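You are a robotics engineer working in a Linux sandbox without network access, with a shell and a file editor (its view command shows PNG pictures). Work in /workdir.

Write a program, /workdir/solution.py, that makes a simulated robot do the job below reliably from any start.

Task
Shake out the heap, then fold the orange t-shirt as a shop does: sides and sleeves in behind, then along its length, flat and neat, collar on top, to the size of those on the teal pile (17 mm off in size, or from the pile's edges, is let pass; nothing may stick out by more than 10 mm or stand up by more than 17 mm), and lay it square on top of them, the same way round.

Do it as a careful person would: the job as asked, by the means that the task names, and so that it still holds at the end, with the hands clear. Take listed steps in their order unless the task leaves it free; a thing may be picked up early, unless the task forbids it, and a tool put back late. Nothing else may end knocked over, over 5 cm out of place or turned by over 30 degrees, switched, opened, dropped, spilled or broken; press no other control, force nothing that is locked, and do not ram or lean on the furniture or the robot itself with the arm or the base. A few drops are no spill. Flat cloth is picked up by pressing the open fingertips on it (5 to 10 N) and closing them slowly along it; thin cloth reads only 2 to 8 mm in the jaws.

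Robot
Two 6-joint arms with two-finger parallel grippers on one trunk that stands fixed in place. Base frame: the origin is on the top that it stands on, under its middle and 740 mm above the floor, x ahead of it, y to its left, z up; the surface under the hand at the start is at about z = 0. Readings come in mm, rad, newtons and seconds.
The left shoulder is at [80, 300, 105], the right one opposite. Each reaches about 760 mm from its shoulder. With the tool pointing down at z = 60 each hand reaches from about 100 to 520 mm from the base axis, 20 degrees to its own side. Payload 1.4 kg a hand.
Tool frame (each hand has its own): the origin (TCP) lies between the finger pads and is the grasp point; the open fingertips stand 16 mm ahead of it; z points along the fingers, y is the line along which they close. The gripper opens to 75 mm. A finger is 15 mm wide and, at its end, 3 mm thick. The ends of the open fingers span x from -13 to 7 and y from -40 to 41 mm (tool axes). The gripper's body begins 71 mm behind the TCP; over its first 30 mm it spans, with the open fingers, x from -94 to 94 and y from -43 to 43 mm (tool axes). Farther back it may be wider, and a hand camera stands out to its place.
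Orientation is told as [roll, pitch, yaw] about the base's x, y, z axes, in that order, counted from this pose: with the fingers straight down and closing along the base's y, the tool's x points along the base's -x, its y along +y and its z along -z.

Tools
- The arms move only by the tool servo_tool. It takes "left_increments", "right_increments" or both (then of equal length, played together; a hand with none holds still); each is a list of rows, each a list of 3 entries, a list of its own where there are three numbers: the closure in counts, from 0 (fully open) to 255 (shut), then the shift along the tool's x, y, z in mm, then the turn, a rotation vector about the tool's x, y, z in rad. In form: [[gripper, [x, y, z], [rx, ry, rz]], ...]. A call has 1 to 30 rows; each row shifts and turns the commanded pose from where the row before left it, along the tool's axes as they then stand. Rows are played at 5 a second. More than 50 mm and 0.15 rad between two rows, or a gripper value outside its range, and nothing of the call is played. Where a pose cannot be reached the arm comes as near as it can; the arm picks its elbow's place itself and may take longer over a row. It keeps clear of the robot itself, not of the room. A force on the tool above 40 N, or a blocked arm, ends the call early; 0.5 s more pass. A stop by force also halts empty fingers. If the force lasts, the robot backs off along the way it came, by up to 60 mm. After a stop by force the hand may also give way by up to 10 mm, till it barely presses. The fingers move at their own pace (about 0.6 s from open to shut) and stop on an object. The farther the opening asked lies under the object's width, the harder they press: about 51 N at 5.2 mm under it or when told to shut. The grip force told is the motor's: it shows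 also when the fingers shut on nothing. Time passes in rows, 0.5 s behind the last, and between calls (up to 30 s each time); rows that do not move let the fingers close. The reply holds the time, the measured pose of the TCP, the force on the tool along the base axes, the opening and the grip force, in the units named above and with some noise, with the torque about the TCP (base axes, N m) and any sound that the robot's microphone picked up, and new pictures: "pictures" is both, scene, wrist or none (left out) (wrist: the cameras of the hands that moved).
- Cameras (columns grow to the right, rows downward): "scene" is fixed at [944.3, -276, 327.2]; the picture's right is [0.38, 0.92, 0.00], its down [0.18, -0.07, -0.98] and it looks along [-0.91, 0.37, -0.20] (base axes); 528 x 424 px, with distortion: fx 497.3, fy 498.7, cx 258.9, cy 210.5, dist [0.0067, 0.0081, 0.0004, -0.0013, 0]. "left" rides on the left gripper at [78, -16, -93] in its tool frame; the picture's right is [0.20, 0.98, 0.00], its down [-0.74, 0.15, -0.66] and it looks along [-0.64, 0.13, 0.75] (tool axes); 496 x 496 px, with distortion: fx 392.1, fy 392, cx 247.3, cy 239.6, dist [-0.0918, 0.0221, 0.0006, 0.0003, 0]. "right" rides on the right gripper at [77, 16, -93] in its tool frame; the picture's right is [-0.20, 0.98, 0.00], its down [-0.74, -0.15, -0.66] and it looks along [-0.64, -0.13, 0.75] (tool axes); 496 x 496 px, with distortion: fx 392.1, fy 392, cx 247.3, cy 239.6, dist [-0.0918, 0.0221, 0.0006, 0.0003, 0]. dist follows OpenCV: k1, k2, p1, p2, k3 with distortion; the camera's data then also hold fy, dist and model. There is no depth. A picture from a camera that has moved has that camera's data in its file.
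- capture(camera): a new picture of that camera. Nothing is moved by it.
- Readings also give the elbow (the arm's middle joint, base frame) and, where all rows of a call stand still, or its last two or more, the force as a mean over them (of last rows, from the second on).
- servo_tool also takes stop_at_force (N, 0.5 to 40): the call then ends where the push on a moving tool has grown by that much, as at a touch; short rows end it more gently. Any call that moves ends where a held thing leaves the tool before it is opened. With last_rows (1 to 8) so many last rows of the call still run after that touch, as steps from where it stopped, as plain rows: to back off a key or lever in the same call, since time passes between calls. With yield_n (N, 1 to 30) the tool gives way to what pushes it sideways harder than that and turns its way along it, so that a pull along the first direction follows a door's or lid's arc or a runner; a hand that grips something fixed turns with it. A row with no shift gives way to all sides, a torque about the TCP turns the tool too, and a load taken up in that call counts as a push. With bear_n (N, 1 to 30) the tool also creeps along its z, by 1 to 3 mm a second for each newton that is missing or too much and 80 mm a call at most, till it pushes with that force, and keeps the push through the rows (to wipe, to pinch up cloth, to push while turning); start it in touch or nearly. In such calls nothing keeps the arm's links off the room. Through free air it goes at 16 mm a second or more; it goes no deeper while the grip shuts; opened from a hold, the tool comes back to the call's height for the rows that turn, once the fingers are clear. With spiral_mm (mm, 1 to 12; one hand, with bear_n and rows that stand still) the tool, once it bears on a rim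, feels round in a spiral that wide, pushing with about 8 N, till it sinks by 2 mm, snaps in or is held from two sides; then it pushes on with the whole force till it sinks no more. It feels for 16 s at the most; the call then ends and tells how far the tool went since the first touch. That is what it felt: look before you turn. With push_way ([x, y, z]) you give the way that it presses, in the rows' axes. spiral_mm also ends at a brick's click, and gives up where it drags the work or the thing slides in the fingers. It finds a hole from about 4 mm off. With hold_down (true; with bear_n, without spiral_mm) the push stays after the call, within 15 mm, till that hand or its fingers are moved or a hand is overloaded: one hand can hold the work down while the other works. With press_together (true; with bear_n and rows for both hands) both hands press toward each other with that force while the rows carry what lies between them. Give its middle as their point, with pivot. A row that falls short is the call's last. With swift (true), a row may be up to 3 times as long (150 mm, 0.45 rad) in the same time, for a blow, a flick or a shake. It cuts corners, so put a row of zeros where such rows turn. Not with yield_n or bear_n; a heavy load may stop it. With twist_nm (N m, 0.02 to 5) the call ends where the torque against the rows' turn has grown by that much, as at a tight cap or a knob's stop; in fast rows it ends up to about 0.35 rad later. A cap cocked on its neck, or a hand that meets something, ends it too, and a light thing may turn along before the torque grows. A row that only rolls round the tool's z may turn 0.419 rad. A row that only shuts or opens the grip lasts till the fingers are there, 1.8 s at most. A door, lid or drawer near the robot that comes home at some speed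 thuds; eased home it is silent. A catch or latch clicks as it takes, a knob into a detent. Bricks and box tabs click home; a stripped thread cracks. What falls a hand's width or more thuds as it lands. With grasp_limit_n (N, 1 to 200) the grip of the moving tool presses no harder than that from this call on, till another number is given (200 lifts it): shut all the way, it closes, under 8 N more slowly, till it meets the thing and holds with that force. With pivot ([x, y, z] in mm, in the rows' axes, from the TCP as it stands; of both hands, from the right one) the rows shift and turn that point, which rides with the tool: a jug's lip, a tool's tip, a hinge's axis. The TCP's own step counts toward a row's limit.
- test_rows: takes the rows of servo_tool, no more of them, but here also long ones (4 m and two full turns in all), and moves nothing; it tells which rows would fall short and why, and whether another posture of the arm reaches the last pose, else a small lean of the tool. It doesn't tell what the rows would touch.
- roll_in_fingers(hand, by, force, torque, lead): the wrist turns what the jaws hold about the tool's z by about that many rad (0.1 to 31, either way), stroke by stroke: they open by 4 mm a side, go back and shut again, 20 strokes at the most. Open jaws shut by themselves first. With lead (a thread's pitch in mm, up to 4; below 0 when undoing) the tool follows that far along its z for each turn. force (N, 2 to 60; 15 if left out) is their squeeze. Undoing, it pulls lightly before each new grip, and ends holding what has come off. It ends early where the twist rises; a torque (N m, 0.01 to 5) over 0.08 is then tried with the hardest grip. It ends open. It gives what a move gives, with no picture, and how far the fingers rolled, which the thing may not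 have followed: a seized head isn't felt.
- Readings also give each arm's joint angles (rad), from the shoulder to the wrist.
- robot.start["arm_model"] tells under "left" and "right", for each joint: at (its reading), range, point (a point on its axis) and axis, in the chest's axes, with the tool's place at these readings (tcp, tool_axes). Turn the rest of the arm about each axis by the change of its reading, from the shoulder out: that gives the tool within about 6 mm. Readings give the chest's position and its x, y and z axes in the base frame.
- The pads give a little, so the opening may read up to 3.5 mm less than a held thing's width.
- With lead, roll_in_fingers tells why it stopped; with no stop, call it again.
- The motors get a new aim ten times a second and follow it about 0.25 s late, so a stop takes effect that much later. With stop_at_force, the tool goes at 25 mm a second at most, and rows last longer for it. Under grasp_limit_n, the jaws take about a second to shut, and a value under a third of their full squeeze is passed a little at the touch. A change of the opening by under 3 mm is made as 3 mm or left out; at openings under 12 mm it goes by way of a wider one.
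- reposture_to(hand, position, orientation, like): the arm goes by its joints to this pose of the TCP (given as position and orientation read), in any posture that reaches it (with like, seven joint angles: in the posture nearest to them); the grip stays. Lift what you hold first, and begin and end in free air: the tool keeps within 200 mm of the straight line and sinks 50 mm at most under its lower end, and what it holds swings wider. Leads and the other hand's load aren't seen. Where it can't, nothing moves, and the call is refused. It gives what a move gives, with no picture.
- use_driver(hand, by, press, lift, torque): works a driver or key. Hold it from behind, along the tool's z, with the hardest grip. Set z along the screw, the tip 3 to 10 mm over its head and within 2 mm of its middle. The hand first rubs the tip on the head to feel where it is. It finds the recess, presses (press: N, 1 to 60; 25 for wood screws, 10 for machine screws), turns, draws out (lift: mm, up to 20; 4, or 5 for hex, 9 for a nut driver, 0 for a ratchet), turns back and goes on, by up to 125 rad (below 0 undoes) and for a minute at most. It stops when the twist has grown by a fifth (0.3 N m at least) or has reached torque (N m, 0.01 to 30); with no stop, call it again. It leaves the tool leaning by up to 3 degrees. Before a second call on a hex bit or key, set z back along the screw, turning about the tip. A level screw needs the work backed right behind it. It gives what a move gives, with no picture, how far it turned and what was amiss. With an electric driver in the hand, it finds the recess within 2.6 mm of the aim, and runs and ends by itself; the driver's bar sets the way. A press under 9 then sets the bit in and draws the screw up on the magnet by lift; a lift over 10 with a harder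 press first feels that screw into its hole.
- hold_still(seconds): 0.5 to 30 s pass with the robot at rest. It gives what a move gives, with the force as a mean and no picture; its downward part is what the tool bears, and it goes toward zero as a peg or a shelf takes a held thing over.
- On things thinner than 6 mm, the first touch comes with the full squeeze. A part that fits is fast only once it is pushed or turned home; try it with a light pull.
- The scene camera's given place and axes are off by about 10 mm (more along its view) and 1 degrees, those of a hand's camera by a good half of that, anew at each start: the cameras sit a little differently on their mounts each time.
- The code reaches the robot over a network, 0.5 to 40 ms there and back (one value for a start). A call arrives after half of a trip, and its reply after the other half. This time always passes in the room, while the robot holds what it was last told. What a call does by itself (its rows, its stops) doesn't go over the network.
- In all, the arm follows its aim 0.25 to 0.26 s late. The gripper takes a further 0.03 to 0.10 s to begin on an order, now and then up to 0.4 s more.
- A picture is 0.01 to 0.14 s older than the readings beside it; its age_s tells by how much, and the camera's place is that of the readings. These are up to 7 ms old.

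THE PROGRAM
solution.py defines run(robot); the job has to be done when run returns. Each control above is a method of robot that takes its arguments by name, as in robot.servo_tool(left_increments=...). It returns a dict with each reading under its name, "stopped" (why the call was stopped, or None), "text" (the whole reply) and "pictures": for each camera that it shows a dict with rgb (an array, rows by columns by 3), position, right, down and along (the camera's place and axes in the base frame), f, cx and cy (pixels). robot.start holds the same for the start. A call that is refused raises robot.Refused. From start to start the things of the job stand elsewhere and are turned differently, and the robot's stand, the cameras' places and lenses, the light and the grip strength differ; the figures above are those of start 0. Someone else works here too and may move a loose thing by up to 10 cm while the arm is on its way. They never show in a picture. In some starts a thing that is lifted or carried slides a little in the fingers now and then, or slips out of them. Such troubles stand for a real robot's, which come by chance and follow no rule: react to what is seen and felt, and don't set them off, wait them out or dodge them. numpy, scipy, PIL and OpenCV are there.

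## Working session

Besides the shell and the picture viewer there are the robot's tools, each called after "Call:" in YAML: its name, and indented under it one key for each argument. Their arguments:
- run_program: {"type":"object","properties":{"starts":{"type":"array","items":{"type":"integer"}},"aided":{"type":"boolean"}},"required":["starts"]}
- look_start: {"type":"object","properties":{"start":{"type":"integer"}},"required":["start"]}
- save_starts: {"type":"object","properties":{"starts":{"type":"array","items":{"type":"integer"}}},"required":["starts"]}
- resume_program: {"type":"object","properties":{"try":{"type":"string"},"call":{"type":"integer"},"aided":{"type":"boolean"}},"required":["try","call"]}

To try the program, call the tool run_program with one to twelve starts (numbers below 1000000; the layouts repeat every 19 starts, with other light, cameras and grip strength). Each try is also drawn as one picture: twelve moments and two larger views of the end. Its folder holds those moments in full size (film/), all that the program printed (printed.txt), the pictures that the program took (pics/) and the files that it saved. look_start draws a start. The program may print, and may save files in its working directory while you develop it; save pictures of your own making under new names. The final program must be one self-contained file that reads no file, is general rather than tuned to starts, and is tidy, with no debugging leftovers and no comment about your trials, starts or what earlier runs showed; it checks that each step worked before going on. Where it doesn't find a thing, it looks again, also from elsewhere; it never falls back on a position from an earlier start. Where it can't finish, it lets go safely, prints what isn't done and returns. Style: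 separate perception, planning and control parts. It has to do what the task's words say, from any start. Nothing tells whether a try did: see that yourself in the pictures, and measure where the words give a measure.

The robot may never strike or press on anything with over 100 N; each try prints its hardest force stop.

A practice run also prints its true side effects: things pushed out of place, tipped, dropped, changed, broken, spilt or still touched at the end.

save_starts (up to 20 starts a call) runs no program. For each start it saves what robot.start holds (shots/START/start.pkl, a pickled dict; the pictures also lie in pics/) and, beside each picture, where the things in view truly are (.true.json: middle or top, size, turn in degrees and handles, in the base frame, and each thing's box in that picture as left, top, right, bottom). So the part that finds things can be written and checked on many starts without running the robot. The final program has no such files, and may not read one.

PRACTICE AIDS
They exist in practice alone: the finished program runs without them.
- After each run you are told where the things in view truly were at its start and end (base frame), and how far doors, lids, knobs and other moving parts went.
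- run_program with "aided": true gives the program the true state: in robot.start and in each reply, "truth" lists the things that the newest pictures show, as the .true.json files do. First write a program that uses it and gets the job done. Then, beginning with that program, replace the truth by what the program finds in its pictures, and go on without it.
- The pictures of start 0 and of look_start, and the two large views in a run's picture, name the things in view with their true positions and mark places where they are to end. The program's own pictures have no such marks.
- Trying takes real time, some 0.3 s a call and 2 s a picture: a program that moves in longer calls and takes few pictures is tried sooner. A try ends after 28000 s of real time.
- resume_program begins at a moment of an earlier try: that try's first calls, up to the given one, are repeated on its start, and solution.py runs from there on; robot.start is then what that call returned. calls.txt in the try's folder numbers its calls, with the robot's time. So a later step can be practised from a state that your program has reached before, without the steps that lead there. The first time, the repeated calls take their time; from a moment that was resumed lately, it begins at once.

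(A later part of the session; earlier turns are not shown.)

```bash
cd /workdir; wc -l src/*.py; cat dev/mk.sh; cat src/a_head.py; cat src/b2_plan.py
```

```text
   189 src/a_head.py
   202 src/b2_plan.py
   241 src/b3_moves.py
   110 src/b4_room.py
   397 src/b_percept.py
   249 src/c_control.py
   158 src/e_skills.py
   288 src/f_job.py
   129 src/x_dev.py
  1963 total
#!/bin/bash
cd /workdir; F="src/a_head.py src/b_percept.py src/b2_plan.py src/b3_moves.py src/b4_room.py src/c_control.py src/e_skills.py src/f_job.py"
if [ $# -gt 0 ]; then cat $F src/x_dev.py "$@" > solution.py; else cat $F > solution.py; fi; python3 -m py_compile solution.py; date
"""Fold the orange t-shirt as a shop does and lay it on the teal pile."""
import itertools
from dataclasses import dataclass, replace

import cv2
import numpy as np
from scipy.spatial.transform import Rotation

HANDS = ("left", "right")
UP = np.array([0.0, 0.0, 1.0])
TOOL_DOWN = np.diag([-1.0, 1.0, -1.0])
TIP = np.array([0.0, 0.0, 16.0])        # the point between the fingertips, tool axes
FULL_OPEN = 75.0


class Trouble(Exception):
    """A step that could not be done."""


# ---------------------------------------------------------------- geometry

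def cross(a, b):
    return np.stack([a[..., 1] * b[..., 2] - a[..., 2] * b[..., 1],
                     a[..., 2] * b[..., 0] - a[..., 0] * b[..., 2],
                     a[..., 0] * b[..., 1] - a[..., 1] * b[..., 0]], -1)


def turn(vector):
    """Rotation matrix of a rotation vector."""
    return cv2.Rodrigues(np.asarray(vector, float))[0]


def turn_between(first, second):
    """Rotation vector, in the outer frame, that takes one orientation to another."""
    return Rotation.from_matrix(second @ first.T).as_rotvec()


def unit(vector):
    return np.asarray(vector, float) / np.linalg.norm(vector)


def heading(angle):
    return np.array([np.cos(angle), np.sin(angle)])


def bearing(vector):
    return float(np.arctan2(vector[1], vector[0]))


def wrap(angle):
    return (angle + np.pi) % (2 * np.pi) - np.pi


def lifted(point, z):
    return np.array([point[0], point[1], z], float)


@dataclass
class Frame:
    """A frame on the table. For a shirt, u runs from the collar to the hem and v across."""
    origin: np.ndarray
    angle: float

    @property
    def axes(self):
        return np.array([heading(self.angle), heading(self.angle + np.pi / 2)])

    def world(self, uv):
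        return np.asarray(uv, float) @ self.axes + self.origin

    def local(self, xy):
        return (np.asarray(xy, float)[..., :2] - self.origin) @ self.axes.T

    def at(self, uv, angle=0.0):
        """The frame that lies at this place of this one, turned by an angle."""
        return Frame(self.world(uv), self.angle + angle)

    def toward(self, other, steps):
        """Even steps from this frame to another, both included."""
        ends = (np.r_[frame.origin, frame.angle] for frame in (self, other))
        return [Frame(row[:2], row[2]) for row in np.linspace(*ends, steps + 1)]


@dataclass
class Piece:
    """Folded cloth: a rectangle about the origin of its frame, with the collar toward -u."""
    frame: Frame
    length: float
    width: float

    @property
    def outline(self):
        return np.array([[1, 1], [-1, 1], [-1, -1], [1, -1]]) * [self.length, self.width] / 2

    @property
    def collar(self):
        return self.frame.at([-self.length / 2, 0])


def nearest_edge(points, polygon):
    """For each point: distance outside the nearest edge's line, its normal, and the plain distance."""
    along = np.roll(polygon, -1, 0) - polygon
    offset = points[:, None] - polygon
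    share = np.clip((offset * along).sum(2) / (along * along).sum(1), 0, 1)
    offset = offset - share[..., None] * along
    distance = np.linalg.norm(offset, axis=2)
    row, edge = np.arange(len(points)), distance.argmin(1)
    normal = np.c_[along[edge, 1], -along[edge, 0]]
    normal /= np.linalg.norm(normal, axis=1)[:, None]
    return (offset[row, edge] * normal).sum(1), normal, distance[row, edge]


class Arm:
    """Kinematics of one arm, as its motors read it and as it truly stands.

    The errors are: joint offsets (6), the camera's shift and turn on its mount (6),
    the foot's shift (3) and tilt (2), and the gains of the first four joints (4).
    """
    JOINTS = [0, 1, 3, 4, 5, 6]
    SPREAD = np.r_[0.015, 0.015, 0.02, 0.05, 0.04, 0.06, 4, 4, 7, [0.012] * 3, [25] * 3, [0.005] * 2, [0.005] * 4]
    USUAL = np.r_[0, 0.006, -0.003, np.zeros(11), 3, 0, -0.013, 0, 0.0065, 0.0054, 0]
    FLEX = np.array([0, 0.0010, 0.0025, 0.0035, 0.005, 0.007])     # rad for each N m of weight
    PLAY = 0.004                                                   # rad
    MASSES = np.array([1.2, 1.0, 1.3])
    STIFFNESS = np.array([80.0, 80, 80, 10, 10, 10])               # N m for each rad
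    REACH = 781.0                                                  # of the fingertips, from the foot

    def __init__(self, model, chest):
        self.home = np.array(model["at"])[self.JOINTS]
        self.limits = np.array(model["range"])[self.JOINTS]
        self.limits[1, 0] = -0.7            # the elbow stays off what is behind the robot
        self.limits[2, 0] = 0.45            # a straight arm follows its aim badly
        self.points = np.array(model["point"])[self.JOINTS] + chest
        self.axes = np.array([unit(model["axis"][j]) for j in self.JOINTS])
        self.tcp = np.array(model["tcp"]) + chest
        self.tool = Rotation.from_matrix(np.array(model["tool_axes"]).T).as_matrix()
        self.foot = self.points[0, :2]
        self.errors = self.USUAL

    def chain(self, q):
        """TCP, tool axes, joint points and joint axes by the motors' readings."""
        rotation, shift, points, axes = np.eye(3), np.zeros(3), [], []
        for point, axis, angle in zip(self.points, self.axes, q - self.home):
            points.append(rotation @ point + shift)
            axes.append(rotation @ axis)
            rotation = rotation @ turn(axis * angle)
            shift = points[-1] - rotation @ point
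        return rotation @ self.tcp + shift, rotation @ self.tool, np.array(points), np.array(axes)

    def posture(self, q, chain=None):
        """All that the errors' effect depends on at these readings."""
        tcp, _, points, axes = chain or self.chain(q)
        centres = np.array([points[1] + points[2], points[2] + points[3], points[4] + tcp]) / 2
        borne = np.arange(6)[:, None] <= np.array([1, 2, 5])
        lever = (cross(centres - points[:, None], -0.0098 * UP) * axes[:, None]).sum(2)
        return q, points, axes, (lever * borne) @ self.MASSES

    def correction(self, posture, errors=None):
        """Rotation and shift that take the hand from where it is read to where it is."""
        errors = self.errors if errors is None else errors
        q, points, axes, torque = posture
        slip = errors[:6] + self.FLEX * torque + np.r_[errors[17:21], 0, 0] * (q - self.home)
        rotation = turn([errors[15], errors[16], 0])
        shift = points[0] - rotation @ points[0] + errors[12:15]
        for point, axis, angle in zip(points, axes, slip):
            fixed = rotation @ point + shift
            rotation = rotation @ turn(axis * angle)
            shift = fixed - rotation @ point
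        return rotation, shift

    def true_pose(self, q):
        """Where the fingertips are, and the tool's axes."""
        tcp, tool, _, _ = chain = self.chain(q)
        rotation, shift = self.correction(self.posture(q, chain))
        return rotation @ (tcp + tool @ TIP) + shift, rotation @ tool

    def pressing(self, q, newtons):
        """Readings to ask for so that the soft joints, held at q, push the fingertips down with this force."""
        tcp, tool, points, axes = self.chain(q)
        return q + cross(axes, tcp + tool @ TIP - points) @ (-newtons * UP) / 1000 / self.STIFFNESS

    def overreach(self, point):
        """The part of the way from the foot to this point that lies beyond the arm's reach."""
        way = point[:2] - self.foot - self.errors[12:14]
        return way * max(0.0, 1 - self.REACH / np.linalg.norm(way))

    def seed(self, tip, roll):
        """Readings from which the solver finds the usual posture for this place."""
        return np.array([bearing(tip[:2] - self.foot) * self.axes[0, 2], 0.3, 1.7, 0.9, 1.57, np.clip(roll, -3, 3)])


# ---------------------------------------------------------------- planning: postures

TOOL_X, TOOL_Y, TOOL_Z = np.eye(3)


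def bounded_step(normal, gradient, low, high):
    """The step toward a quadratic cost's minimum; one by one, parts that would pass a bound are held at it."""
    step, free = np.zeros(len(gradient)), np.ones(len(gradient), bool)
    while free.any():
        step[free] = -np.linalg.solve(normal[free][:, free], gradient[free] + normal[free][:, ~free] @ step[~free])
        over = np.maximum(low - step, step - high)
        if over.max() <= 0:
            break
        worst = over.argmax()
        step[worst], free[worst] = np.clip(step[worst], low[worst], high[worst]), False
    return step


@dataclass
class Goal:
    """A place for the fingertips, and wishes: (tool axis, way it should point, weight in mm per rad)."""
    tip: np.ndarray
    wishes: list
    opening: float = 0.0
    firm: tuple = (5.0, 5.0, 5.0)

    def shifted(self, offset):
        return replace(self, tip=self.tip + offset)

    def flipped(self):
        """The same goal with the two fingers changed over."""
        return replace(self, wishes=[(axis * [-1, -1, 1], way, weight) for axis, way, weight in self.wishes])


class Body:
    """An arm at given readings as a set of balls, with how the joints move them."""
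    HAND = np.array([[-44, 0, -140], [-44, 0, -90], [-60, 22, -85], [-60, -22, -85], [-20, 0, -35],
                     [30, 0, -110], [78, 0, -93], [0, 0, 5]], float)
    RADII = np.array([45, 45, 65, 54, 36, 36, 44, 62, 40, 40, 40, 45, 45, 45, 45, 35, 35, 22, 15, 30, 12.0])
    MOVED = np.arange(6) < np.array([0, 0, 0, 1, 2, 2, 2, 2, 3, 3, 3, 3, 4] + [6] * 8)[:, None]
    BASE, WRIST = slice(0, 7), slice(12, None)

    def __init__(self, arm, q):
        tcp, tool, points, axes = chain = arm.chain(q)
        rotation, shift = arm.correction(arm.posture(q, chain))
        self.tip, self.tool = rotation @ (tcp + tool @ TIP) + shift, rotation @ tool
        foot, forearm = lifted(arm.foot, 0), points[3] - points[2]
        share = np.array([[0.25], [0.5], [0.75], [1.0]])
        self.balls = np.vstack([foot + [[0, -70, 0], [0, 70, 0], [0, 0, 35]], points[1],
                                points[1] + share * (points[2] - points[1]),
                                points[2] + share * forearm + (1 - share) * 55 * unit(cross(forearm, axes[2])),
                                points[4], tcp + self.HAND @ tool.T])
        self.heights = self.balls @ rotation[2] + shift[2]
        self.motion = cross(axes, self.balls[:, None] - points) * self.MOVED[..., None]
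        self.tip_motion, self.axes = cross(axes, self.tip - points), axes


class Postures:
    """Finds joint readings that meet goals and keep clear of the robot, the table and the pile."""
    POLE = np.array([[14 - 0.084 * z, 0, z, 30] for z in range(0, 560, 40)])
    ARM_GAP, TABLE_GAP, JOINT_GAP = 38.0, 6.0, 0.1

    def __init__(self, arms, body_gap=18.0):
        self.arms, self.body_gap, self.obstacles = arms, body_gap, np.zeros((0, 4))
        self.reach = 102.0 + body_gap, 800.0

    def terms(self, bodies, goals):
        """Weighted misfits and their slopes by both arms' joints; the hard ones and the soft ones."""
        hard, soft = [], []

        def add(kind, misfit, weight, **slopes_by_hand):
            slope = np.zeros((len(misfit), 12))
            for name, block in slopes_by_hand.items():
                slope[:, 6 * HANDS.index(name):][:, :6] = block
            kind.append(weight * np.c_[misfit, slope])

        def too_near(first, radii, second, gap):
            offset = first[:, None] - second[:, :3]
            distance = np.linalg.norm(offset, axis=2)
            short = distance - radii[:, None] - second[:, 3] - gap
            i, j = np.nonzero(short < 0)
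            return i, j, short[i, j], (offset[i, j] / distance[i, j, None])[:, None]

        for hand, goal in goals.items():
            body = bodies[hand]
            add(hard, body.tip - goal.tip, np.c_[list(goal.firm)], **{hand: body.tip_motion.T})
            for axis, way, weight in goal.wishes:
                now = body.tool @ axis
                add(soft, now - way, weight, **{hand: cross(body.axes, now).T})
            balls, radii, motion = (part[Body.WRIST] for part in (body.balls, Body.RADII, body.motion))
            i, j, short, way = too_near(balls, radii, np.c_[body.balls, Body.RADII][Body.BASE], self.body_gap)
            add(hard, short, 3, **{hand: ((motion[i] - body.motion[j]) * way).sum(2)})
            i, _, short, way = too_near(body.balls[4:], Body.RADII[4:], self.POLE, self.body_gap)
            add(hard, short, 3, **{hand: (body.motion[4:][i] * way).sum(2)})
            i, _, short, way = too_near(balls[:-1], radii[:-1], self.obstacles, self.TABLE_GAP)
            add(hard, short, 3, **{hand: (motion[i] * way).sum(2)})
            short = (body.heights - Body.RADII)[Body.WRIST][:-1] - self.TABLE_GAP
            add(hard, short[short < 0], 3, **{hand: motion[:-1][short < 0, :, 2]})
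        if len(bodies) == 2:
            left, right = bodies["left"], bodies["right"]
            i, j, short, way = too_near(left.balls, Body.RADII, np.c_[right.balls, Body.RADII], self.ARM_GAP)
            add(hard, short, 3, left=(left.motion[i] * way).sum(2), right=-(right.motion[j] * way).sum(2))
        return np.vstack(hard), np.vstack([np.zeros((0, 13))] + soft)

    def solve(self, goals, start, rounds=25, stay=6.0):
        """Readings near the start that meet the goals, how far they miss (about mm), and the wishes' cost.

        Hands that have a start but no goal stand still and are kept clear of.
        """
        moving = [hand for hand in HANDS if hand in goals]
        columns = 1 + np.flatnonzero(np.repeat([hand in goals for hand in HANDS], 6))
        low, high = (np.vstack([self.arms[hand].limits for hand in moving]) + [self.JOINT_GAP, -self.JOINT_GAP]).T
        first = np.concatenate([start[hand] for hand in moving])
        bodies = {hand: Body(self.arms[hand], q) for hand, q in start.items() if hand not in goals}
        q, best, damping = np.clip(first, low, high), None, 400.0
        for _ in range(rounds):
            bodies.update({hand: Body(self.arms[hand], part) for hand, part in zip(moving, q.reshape(-1, 6))})
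            hard, soft = self.terms(bodies, goals)
            cost = hard[:, 0] @ hard[:, 0] + soft[:, 0] @ soft[:, 0] + stay ** 2 * (q - first) @ (q - first)
            if best is None or cost < best[0]:
                settled = best is not None and damping < 1000 and best[0] - cost < 0.01 * cost + 0.02
                best, damping = (cost, q, hard, soft), damping / 3
                if settled:
                    break
            else:
                damping = damping * 6 + 300
            _, q, hard, soft = best
            terms = np.vstack([hard, soft])
            slope = terms[:, columns]
            change = bounded_step(slope.T @ slope + (damping + stay ** 2) * np.eye(len(q)),
                                  slope.T @ terms[:, 0] + stay ** 2 * (q - first), low - q, high - q)
            q = q + change * min(1.0, 0.35 / max(np.abs(change).max(), 1e-9))
        _, q, hard, soft = best
        return {**start, **dict(zip(moving, q.reshape(-1, 6)))}, np.linalg.norm(hard[:, 0]) / 3, np.linalg.norm(soft[:, 0])

    def cleared(self, hand, q):
        """These readings, changed only as far as it takes to keep the arm clear."""
        goal = Goal(self.arms[hand].true_pose(q)[0], [], firm=(0.1, 0.1, 0.1))
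        return self.solve({hand: goal}, {hand: q}, stay=40.0)[0][hand]

    def follow(self, courses, start):
        """Paths along the hands' lists of goals, with the worst miss and the worst cost on the way."""
        paths, q, miss, cost = {hand: [] for hand in courses}, start, 0.0, 0.0
        for goals in zip(*courses.values()):
            q, this_miss, this_cost = self.solve(dict(zip(courses, goals)), q)
            miss, cost = max(miss, this_miss), max(cost, this_cost)
            for hand, goal in zip(courses, goals):
                paths[hand].append((q[hand], goal.opening))
        return paths, miss, cost

    def search(self, courses, others, limit=300.0):
        """The best way to begin these courses: its cost, its readings, and the hands that do it flipped."""
        options, best = {}, (np.inf, None, ())
        for hand, course in courses.items():
            options[hand] = self.beginnings(hand, course, limit)
            if not options[hand]:
                return best
        for choice in sorted(itertools.product(*options.values()), key=lambda parts: max(p[0] for p in parts)):
            if max(part[0] for part in choice) < best[0]:
                start = {**others, **{hand: part[1] for hand, part in zip(courses, choice)}}
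                flipped = [hand for hand, part in zip(courses, choice) if part[2]]
                paths, miss, cost = self.follow({hand: [goal.flipped() if hand in flipped else goal for goal in course]
                                                 for hand, course in courses.items()}, start)
                if 10 * miss + cost < best[0]:
                    best = 10 * miss + cost, {hand: path[0][0] for hand, path in paths.items()}, flipped
        return best

    def beginnings(self, hand, course, limit):
        """Ways for one hand alone to begin a course: (cost, readings, flipped)."""
        arm, first, found = self.arms[hand], course[0], []
        if not all(self.reach[0] < np.linalg.norm(goal.tip[:2] - arm.foot) < self.reach[1] for goal in course):
            return found
        rough = replace(first, wishes=[wish for wish in first.wishes if not wish[0][:2].any()])
        q = self.solve({hand: rough}, {hand: arm.seed(first.tip, 0.0)}, stay=1.0)[0][hand]
        _, tool, _, axes = arm.chain(q)
        for flipped in (False, True):
            goals = [goal.flipped() if flipped else goal for goal in course]
            axis, way, _ = next(wish for wish in goals[0].wishes if not wish[0][2])
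            roll = wrap(q[5] + np.arctan2(cross(tool @ axis, way) @ axes[5], (tool @ axis) @ way))
            if abs(roll) < 2.7:
                start, miss, cost = self.solve({hand: goals[0]}, {hand: np.r_[q[:5], roll]}, 40, stay=1.0)
                if 10 * miss + cost < limit:
                    _, miss, cost = self.follow({hand: goals}, start)
                    found.append((10 * miss + cost, start[hand], flipped))
        return [option for option in found if option[0] < limit]

    def transit(self, ends, start, lowest):
        """Paths through free air to the end readings: evenly by the joints, bent round what is in the way."""
        paths, miss, q = {hand: [] for hand in ends}, 0.0, dict(start)
        count = int(max(np.abs(ends[hand] - start[hand]).max() for hand in ends) / 0.25) + 1
        for left in range(count, 1, -1):
            q.update({hand: q[hand] + (ends[hand] - q[hand]) / left for hand in ends})
            tips = {hand: self.arms[hand].true_pose(q[hand])[0] for hand in ends}
            goals = {hand: Goal(lifted(tip, max(tip[2], lowest)), [], firm=(0.1, 0.1, 5.0 * (tip[2] < lowest) + 0.1))
                     for hand, tip in tips.items()}
            q, this_miss, _ = self.solve(goals, q, stay=40.0)
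            miss = max(miss, this_miss)
            for hand in ends:
                paths[hand].append(q[hand])
        return {hand: paths[hand] + [ends[hand]] for hand in ends}, miss
```

```bash
cd /workdir; cat src/b3_moves.py src/b4_room.py
```

```text
# ---------------------------------------------------------------- planning: the hands' courses

SIDES = {"left": 1, "right": -1}


@dataclass
class Jaws:
    """A hand at a side edge of a piece of cloth (side: 1 toward +v, -1 toward -v).

    The tips are at u, z, and v out from the middle. The fingers lean from straight down toward
    the middle, and roll about their own axis. They turn toward +u by toe within the plane of
    the pads, and by skew about the vertical. Care tells how closely these angles have to be met,
    and hold how closely the edge that lies in the fingers has to keep its way.
    """
    frame: Frame
    side: int
    u: float
    v: float
    z: float
    lean: float
    roll: float = 0.0
    toe: float = 0.0
    skew: float = 0.0
    opening: float = 0.0
    care: float = 1.0
    hold: float = 0.0

    def goal(self):
        along, across = Frame(self.frame.origin, self.frame.angle + self.side * self.skew).axes
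        ahead, inward = lifted(along, 0), lifted(-self.side * across, 0)
        pointing = np.sin(self.lean) * inward - np.cos(self.lean) * UP
        pointing = np.cos(self.toe) * pointing + np.sin(self.toe) * ahead
        closing = np.cos(self.lean) * inward + np.sin(self.lean) * UP
        closing = -self.side * (np.cos(self.roll) * closing - np.sin(self.roll) * ahead)
        closing = unit(closing - pointing * (closing @ pointing))
        edge = lifted(self.frame.axes[0], 0)
        edge_in_tool = np.array([cross(closing, pointing), closing, pointing]) @ edge
        return Goal(lifted(self.frame.world([self.u, self.side * self.v]), self.z),
                    [(TOOL_Z, pointing, 30 * self.care), (TOOL_Y, closing, 60 * self.care),
                     (edge_in_tool, edge, self.hold)], self.opening)

    def moved(self, out=0.0, up=0.0):
        """Drawn back along the fingers till it is so much farther out, and raised."""
        return replace(self, u=self.u - out * np.tan(self.skew), v=self.v + out, z=self.z + up)

    def opened(self, opening):
        """At another opening, with the lower fingertip in the same place."""
        half = (opening - self.opening) / 2
        return replace(self.moved(-half * np.cos(self.lean) * np.cos(self.skew), half * np.sin(self.lean)),
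                       opening=opening)

    def toward(self, other, steps):
        """Even steps from here to another pose."""
        def numbers(jaws, angle):
            return np.r_[jaws.frame.origin, angle, jaws.u, jaws.v, jaws.z,
                         jaws.lean, jaws.roll, jaws.toe, jaws.skew, jaws.opening, jaws.care, jaws.hold]

        angle = self.frame.angle
        ends = numbers(self, angle), numbers(other, angle + wrap(other.frame.angle - angle))
        return [Jaws(Frame(row[:2], row[2]), self.side, *row[3:]) for row in np.linspace(*ends, steps + 1)[1:]]


def goals_of(poses):
    return {hand: [jaws.goal() for jaws in course] for hand, course in poses.items()}


def upright(tip, across, opening):
    """Fingers straight down, closing along a level line."""
    return Goal(tip, [(TOOL_Y, lifted(across, 0), 150), (TOOL_Z, -UP, 20)], opening)


class SideFold:
    """One side and its sleeve folded in: the hand pinches the cuff and lays it across the back."""
    CUFF = np.array([119.0, 246.8])         # the place on the cuff's edge that is taken
    OUTWARD = unit([0.54, 0.84])
    SLEEVE = np.array([125.0, 225.0])
    SPAN, MARGIN, EASY = 29.0, 4.0, 6.0
    ORDER = (-1, 1)

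    def __init__(self, side):
        self.side, mirror = side, np.array([1, side])
        self.line, self.land = (86.0, 14.0) if side == self.ORDER[0] else (81.0, 22.0)
        self.outward, self.sleeve = self.OUTWARD * mirror, self.SLEEVE * mirror
        self.inner = self.CUFF * mirror - (self.SPAN + self.MARGIN) * self.outward
        self.edge = np.array([self.outward[1], -self.outward[0]])
        self.onward = self.outward * [-1, 1]

    def grip(self, sleeve, share_open):
        """The inner finger stays in its place while the outer one closes on it."""
        middle = sleeve.world(self.inner + self.outward * self.SPAN * share_open / 2)
        return upright(lifted(middle, 2.0), self.outward @ sleeve.axes, self.SPAN * share_open)

    def course(self, shirt, sleeve, tool, start, held, steps):
        """Goals over the shirt for a tool that stands at the start and holds this point of the pattern."""
        end = shirt.world([held[0] - 15, self.side * (2 * self.line + 10) - held[1]])
        first = bearing(self.edge @ sleeve.axes)
        swing = wrap(bearing((self.edge * [1, -1]) @ shirt.axes) - first)
        edge_in_tool, goals = tool.T @ lifted(heading(first), 0), []
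        for time in np.linspace(0, 1, steps + 1)[1:]:
            share, rise = (1 - np.cos(np.pi * time)) / 2, np.sin(np.pi * time)
            tip = lifted(start + share * (end - start) + 20 * rise * shirt.axes[0], 4 + (self.land - 4) * time + 50 * rise)
            pointing = unit(lifted(np.tan(0.7 * time) * self.onward @ shirt.axes, -1))
            goals.append(Goal(tip, [(edge_in_tool, lifted(heading(first + swing * share), 0), 40),
                                    (TOOL_Z, pointing, 20)]))
        return goals

    def outline(self, shirt):
        """The whole move in a few goals."""
        across = lifted(self.outward @ shirt.axes, 0)
        tool = np.c_[cross(across, -UP), across, -UP]
        return [self.grip(shirt, 0.5)] + self.course(shirt, shirt, tool, shirt.world(self.inner), self.inner, 5)

    def plan(self, postures, shirt, limit):
        """The least cost, and the hand that does it at that."""
        return min((postures.search({hand: self.outline(shirt)}, {}, limit)[0], hand) for hand in HANDS)


class CollarFold:
    """The strip folded in half: both hands pinch its shoulders and take them over to the hem."""
    GRIP_U, LEAN, OPENING, MARGIN, BITE = 48.0, 0.5, 36.0, 7.0, 9.0
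    HEIGHT, BEYOND, POWER, EASY = 105.0, 40.0, 2.2, 24.0

    def __init__(self, strip):
        self.length = strip.length
        self.open = {hand: Jaws(strip.collar, side, self.GRIP_U, strip.width / 2 + self.MARGIN, 1.0, self.LEAN, np.pi)
                     .opened(self.OPENING) for hand, side in SIDES.items()}
        self.held = {hand: replace(jaws, v=strip.width / 2 - self.BITE, z=24.0, lean=0.6, opening=0.0)
                     for hand, jaws in self.open.items()}

    def arch(self, steps):
        """Over to the hem, rolling with the cloth."""
        courses = {hand: [] for hand in HANDS}
        for (hand, held), angle in itertools.product(self.held.items(), np.linspace(0, np.pi, steps + 1)[1:]):
            foot = held.z if angle < np.pi / 2 else 26.0
            way = heading(angle) / np.linalg.norm(heading(angle), self.POWER)
            courses[hand].append(replace(
                held, u=held.u + (self.length + self.BEYOND - 2 * held.u) * (1 - way[0]) / 2,
                z=foot + (self.HEIGHT - foot) * way[1], lean=np.interp(angle, [0, 1.57, 3.14], [held.lean, 1.2, 1.15]),
                roll=np.interp(angle, [0, 1.57, 2.3, 3.14], [np.pi, 1.57, 1.1, 0.1])))
        return courses

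    def outline(self):
        arch = self.arch(8)
        return goals_of({hand: [self.open[hand], self.held[hand]] + arch[hand] for hand in HANDS})


class Carry:
    """The packet taken by the middle of its sides and carried slack, so that it hangs as a stiff trough."""
    LEAN, OPENING, GAP, BITE, DEEPER, PUSH = 1.25, 54.0, 12.0, 22.0, 16.0, 1.5
    GRIP_U, SLACK, HEIGHT, HOLD, EASY = -6.0, 20.0, 140.0, 150.0, 25.0
    LEAD = np.array([6.0, -3.0])            # the packet settles short of where the hands lay it
    STRETCH = 6.0                           # by which the cloth and the arm give before a drawn packet follows
    TOES = np.arange(-0.6, 0.85, 0.2)

    def __init__(self, arms, packet, pile, toes, inset=0.0):
        half = min(packet.width, pile.width + 2) / 2 - inset        # its upper half may overhang the lower one
        self.arms, self.gap = arms, self.GAP + packet.width / 2 - half
        self.edge = {hand: Jaws(packet.frame, SIDES[hand], self.GRIP_U - self.BITE * np.tan(toe), half, 1.0, self.LEAN, skew=toe)
                     for hand, toe in toes.items()}
        self.held = {hand: edge.moved(-self.BITE, 22.0) for hand, edge in self.edge.items()}
        self.square = {hand: Jaws(pile.frame.at(self.LEAD), SIDES[hand], self.GRIP_U, half - self.BITE, PILE_TOP + 18, 1.2,
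                                  toe=toe, care=0.5, hold=self.HOLD) for hand, toe in toes.items()}
        self.laid = self.within_reach(self.square)

    @classmethod
    def best_toes(cls, postures, packet, pile):
        """How each hand best stands at its side of the pile: as nearly square as its arm allows."""
        def cost(toes):
            return sum(10 * abs(toe) for toe in toes.values()), postures.search(cls(postures.arms, packet, pile, toes).outline(), {})[0]

        alone = [{toe: cost({hand: toe}) for toe in cls.TOES} for hand in HANDS]
        least = {pair: alone[0][pair[0]][0] + alone[1][pair[1]][0] + max(alone[0][pair[0]][1], alone[1][pair[1]][1])
                 for pair in itertools.product(cls.TOES, repeat=2)}
        lowest, best = np.inf, None
        for pair in sorted(least, key=least.get)[:40]:
            if least[pair] < lowest:
                total = sum(cost(dict(zip(HANDS, pair))))
                if total < lowest:
                    lowest, best = total, dict(zip(HANDS, pair))
        return best

    def within_reach(self, poses):
        """These poses, shifted together as far as it takes for both arms to reach them."""
        shift = sum(self.arms[hand].overreach(jaws.goal().tip) for hand, jaws in poses.items())
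        return {hand: replace(jaws, frame=Frame(jaws.frame.origin - shift, jaws.frame.angle)) for hand, jaws in poses.items()}

    def short_hand(self):
        """The hand that can't reach its side of the pile, if there is one."""
        return next((hand for hand, jaws in self.square.items()
                     if np.linalg.norm(self.arms[hand].overreach(jaws.goal().tip)) > 4), None)

    def scooping(self, depth, up=0.0, share_open=1.0):
        """The hands with their lower fingers so far in under the packet's sides."""
        return {hand: replace(edge.moved(-depth, up).opened(self.OPENING * share_open), care=4 if share_open == 1 else 1)
                for hand, edge in self.edge.items()}

    def slack(self, poses, z):
        return self.within_reach({hand: replace(jaws, z=z, v=jaws.v - self.SLACK, lean=0.8, toe=self.laid[hand].toe,
                                                skew=0.0, care=0.4, hold=self.HOLD) for hand, jaws in poses.items()})

    def outline(self):
        up, over = self.slack(self.held, self.HEIGHT), self.slack(self.laid, self.HEIGHT)
        return goals_of({hand: [self.scooping(-self.gap)[hand], self.scooping(self.BITE + self.DEEPER)[hand], up[hand]]
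                         + up[hand].toward(over[hand], 4) + [laid, replace(laid.moved(40, 10), hold=0.0)]
                         for hand, laid in self.laid.items()})


@dataclass
class Slide:
    """Cloth pressed and taken along over the table from one frame to another.

    Presses: for each hand, its point and the bearing of its fingers' line, in the cloth's frame.
    """
    start: Frame
    end: Frame
    presses: dict
    z: float
    opening: float = FULL_OPEN

    @property
    def radius(self):
        return max(130.0, *(np.linalg.norm(point) for point, _ in self.presses.values()))

    def courses(self, steps):
        return {hand: [upright(lifted(frame.world(point), self.z), heading(frame.angle + line), self.opening)
                       for frame in self.start.toward(self.end, steps)] for hand, (point, line) in self.presses.items()}

    def outline(self):
        return self.courses(2 + int(abs(self.end.angle - self.start.angle) / 0.7))


def in_pairs(spots):
    """Each spot on a piece, after its mirror image on the other side."""
    return np.array([[u, side * v] for u, v in spots for side in (-1, 1)])


def pile_as_balls(pile):
    spots = itertools.product(np.linspace(-95, 95, 5), np.linspace(-75, 75, 4))
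    return np.array([[*pile.frame.world(spot), PILE_TOP - 25, 30.0] for spot in spots])


# ---------------------------------------------------------------- planning: where the cloth should lie

class Room:
    """Finds places for the cloth: on the table, clear of the robot and the pile, and handy for the arms."""
    PLATE = np.array([[-40, -98], [40, -98], [40, 0], [40, 98], [-40, 98]])
    OVERHANG, CLEAR = 30.0, 8.0

    def __init__(self, arms, shirt):
        self.postures = Postures(arms, body_gap=30.0)
        pole = Postures.POLE[0, :2] + 45 * heading(np.linspace(-1.5, 1.5, 7)).T
        self.robot = np.vstack([pole] + [arm.foot + self.PLATE for arm in arms.values()])
        self.table = self.taken = np.vstack([self.robot, shirt.world(OUTLINE)])

    def set_pile(self, pile):
        """The table is known to reach all round the robot, the pile and the shirt's first place."""
        corners = pile.frame.world(pile.outline * 1.08)
        self.taken = np.vstack([self.robot, *np.linspace(corners, np.roll(corners, 1, 0), 6)])
        self.table = cv2.convexHull(np.float32(np.vstack([self.table, corners])))[:, 0].astype(float)
        self.postures.obstacles = pile_as_balls(pile)

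    def holds(self, frame, outline, clear=CLEAR):
        if nearest_edge(frame.world(outline), self.table)[0].max() > self.OVERHANG:
            return False
        return all(cv2.pointPolygonTest(np.float32(outline), point, True) < -clear
                   for point in frame.local(self.taken).tolist())

    def best_place(self, frame, outline, angles, shifts, strains, limit):
        """The frame in which the greatest of the strains and the way there are least; None if all pass the limit."""
        corners, middle = frame.world(outline), (outline.min(0) + outline.max(0)) / 2
        places = [Frame(frame.world(middle) + shift, frame.angle + angle).at(-middle)
                  for *shift, angle in itertools.product(shifts, shifts, angles)]
        efforts = np.array([0.15 * np.linalg.norm(place.world(outline) - corners, axis=1).mean() for place in places])
        best, lowest = None, np.inf
        for k in np.argsort(efforts):
            bound = min(limit, lowest - efforts[k] - 3)
            if bound <= 0:
                break
            if self.holds(places[k], outline) and self.holds(frame.toward(places[k], 2)[1], outline, -20.0):
                strain = worst_strain(strains, self.postures, places[k], bound)
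                if strain < bound:
                    best, lowest = places[k], strain + efforts[k]
        return best


def side_strain(side):
    """A strain tells how much more a move costs, with the cloth in some frame, than where it is easy."""
    return lambda postures, shirt, limit: SideFold(side).plan(postures, shirt, limit + SideFold.EASY)[0] - SideFold.EASY


def collar_strain(length, width, middle=0.0):
    def strain(postures, frame, limit):
        outline = CollarFold(Piece(frame.at([middle, 0]), length, width)).outline()
        return postures.search(outline, {}, limit + CollarFold.EASY)[0] - CollarFold.EASY
    return strain


def carry_strain(packet, pile, toes):
    def strain(postures, frame, limit):
        outline = Carry(postures.arms, replace(packet, frame=frame), pile, toes).outline()
        return postures.search(outline, {}, limit + Carry.EASY)[0] - Carry.EASY
    return strain


def tolerant(strain, angle):
    """The strain that is left if the cloth ends up turned by this much either way."""
    def either_way(postures, frame, limit):
        first = strain(postures, frame.at([0, 0], angle), limit)
        return first if first >= limit else max(first, strain(postures, frame.at([0, 0], -angle), limit))
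    return either_way


def worst_strain(strains, postures, frame, limit):
    worst = 0.0
    for strain in strains:
        if worst < limit:
            worst = max(worst, strain(postures, frame, limit))
    return worst


def plan_slide(postures, piece, end, z):
    """How a piece is best taken to another frame: pulled by two hands, or else by one that leads it."""
    start, inner = piece.frame, np.array([piece.length, piece.width]) / 2 - 40
    way = start.toward(end, 2)[1].axes @ (end.origin - start.origin)
    options = []
    if piece.length < 300:                  # the fingers stand on its two ridges, not in the groove between them
        options += [(20 * abs(lag - 0.2), {hand: (np.zeros(2), np.pi / 2 - lag * np.sign(end.angle - start.angle))})
                    for hand in HANDS for lag in (0.0, 0.2, 0.45)]
    else:
        points = [inner * (u, v) for u in (-0.8, -0.3, 0.3, 1) for v in ((-1, 1) if piece.width > 250 else (0,))]
        for pair in itertools.permutations(points, 2):
            if np.linalg.norm(pair[0] - pair[1]) > 200:
                pulled = cv2.convexHull(np.float32([*pair, *(point - 10 * way for point in pair)]))
                pushed = [min(0, cv2.pointPolygonTest(pulled, corner, True)) for corner in piece.outline.tolist()]
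                options += [(0.2 * np.linalg.norm(pushed), dict(zip(HANDS, zip(pair, (line, line)))))
                            for line in (0.0, np.pi / 2)]
        moment = (end.angle - start.angle) * (piece.length ** 2 + piece.width ** 2) / 12
        for point in itertools.product(*np.linspace(-inner, inner, 9).T):
            astray = abs(point[0] * way[1] - point[1] * way[0] - moment) - 0.4 * way @ point
            options += [(170 + 0.5 * astray / max(np.linalg.norm(way), 1.0), {hand: (np.array(point), 0.0)})
                        for hand in HANDS]
    best, lowest = None, np.inf
    for penalty, presses in sorted(options, key=lambda option: option[0]):
        if penalty < lowest:
            slide = Slide(start, end, presses, z)
            cost = postures.search(slide.outline(), {}, 40.0)[0]
            if cost < 40 and cost + penalty < lowest:
                best, lowest = slide, cost + penalty
    return best
```

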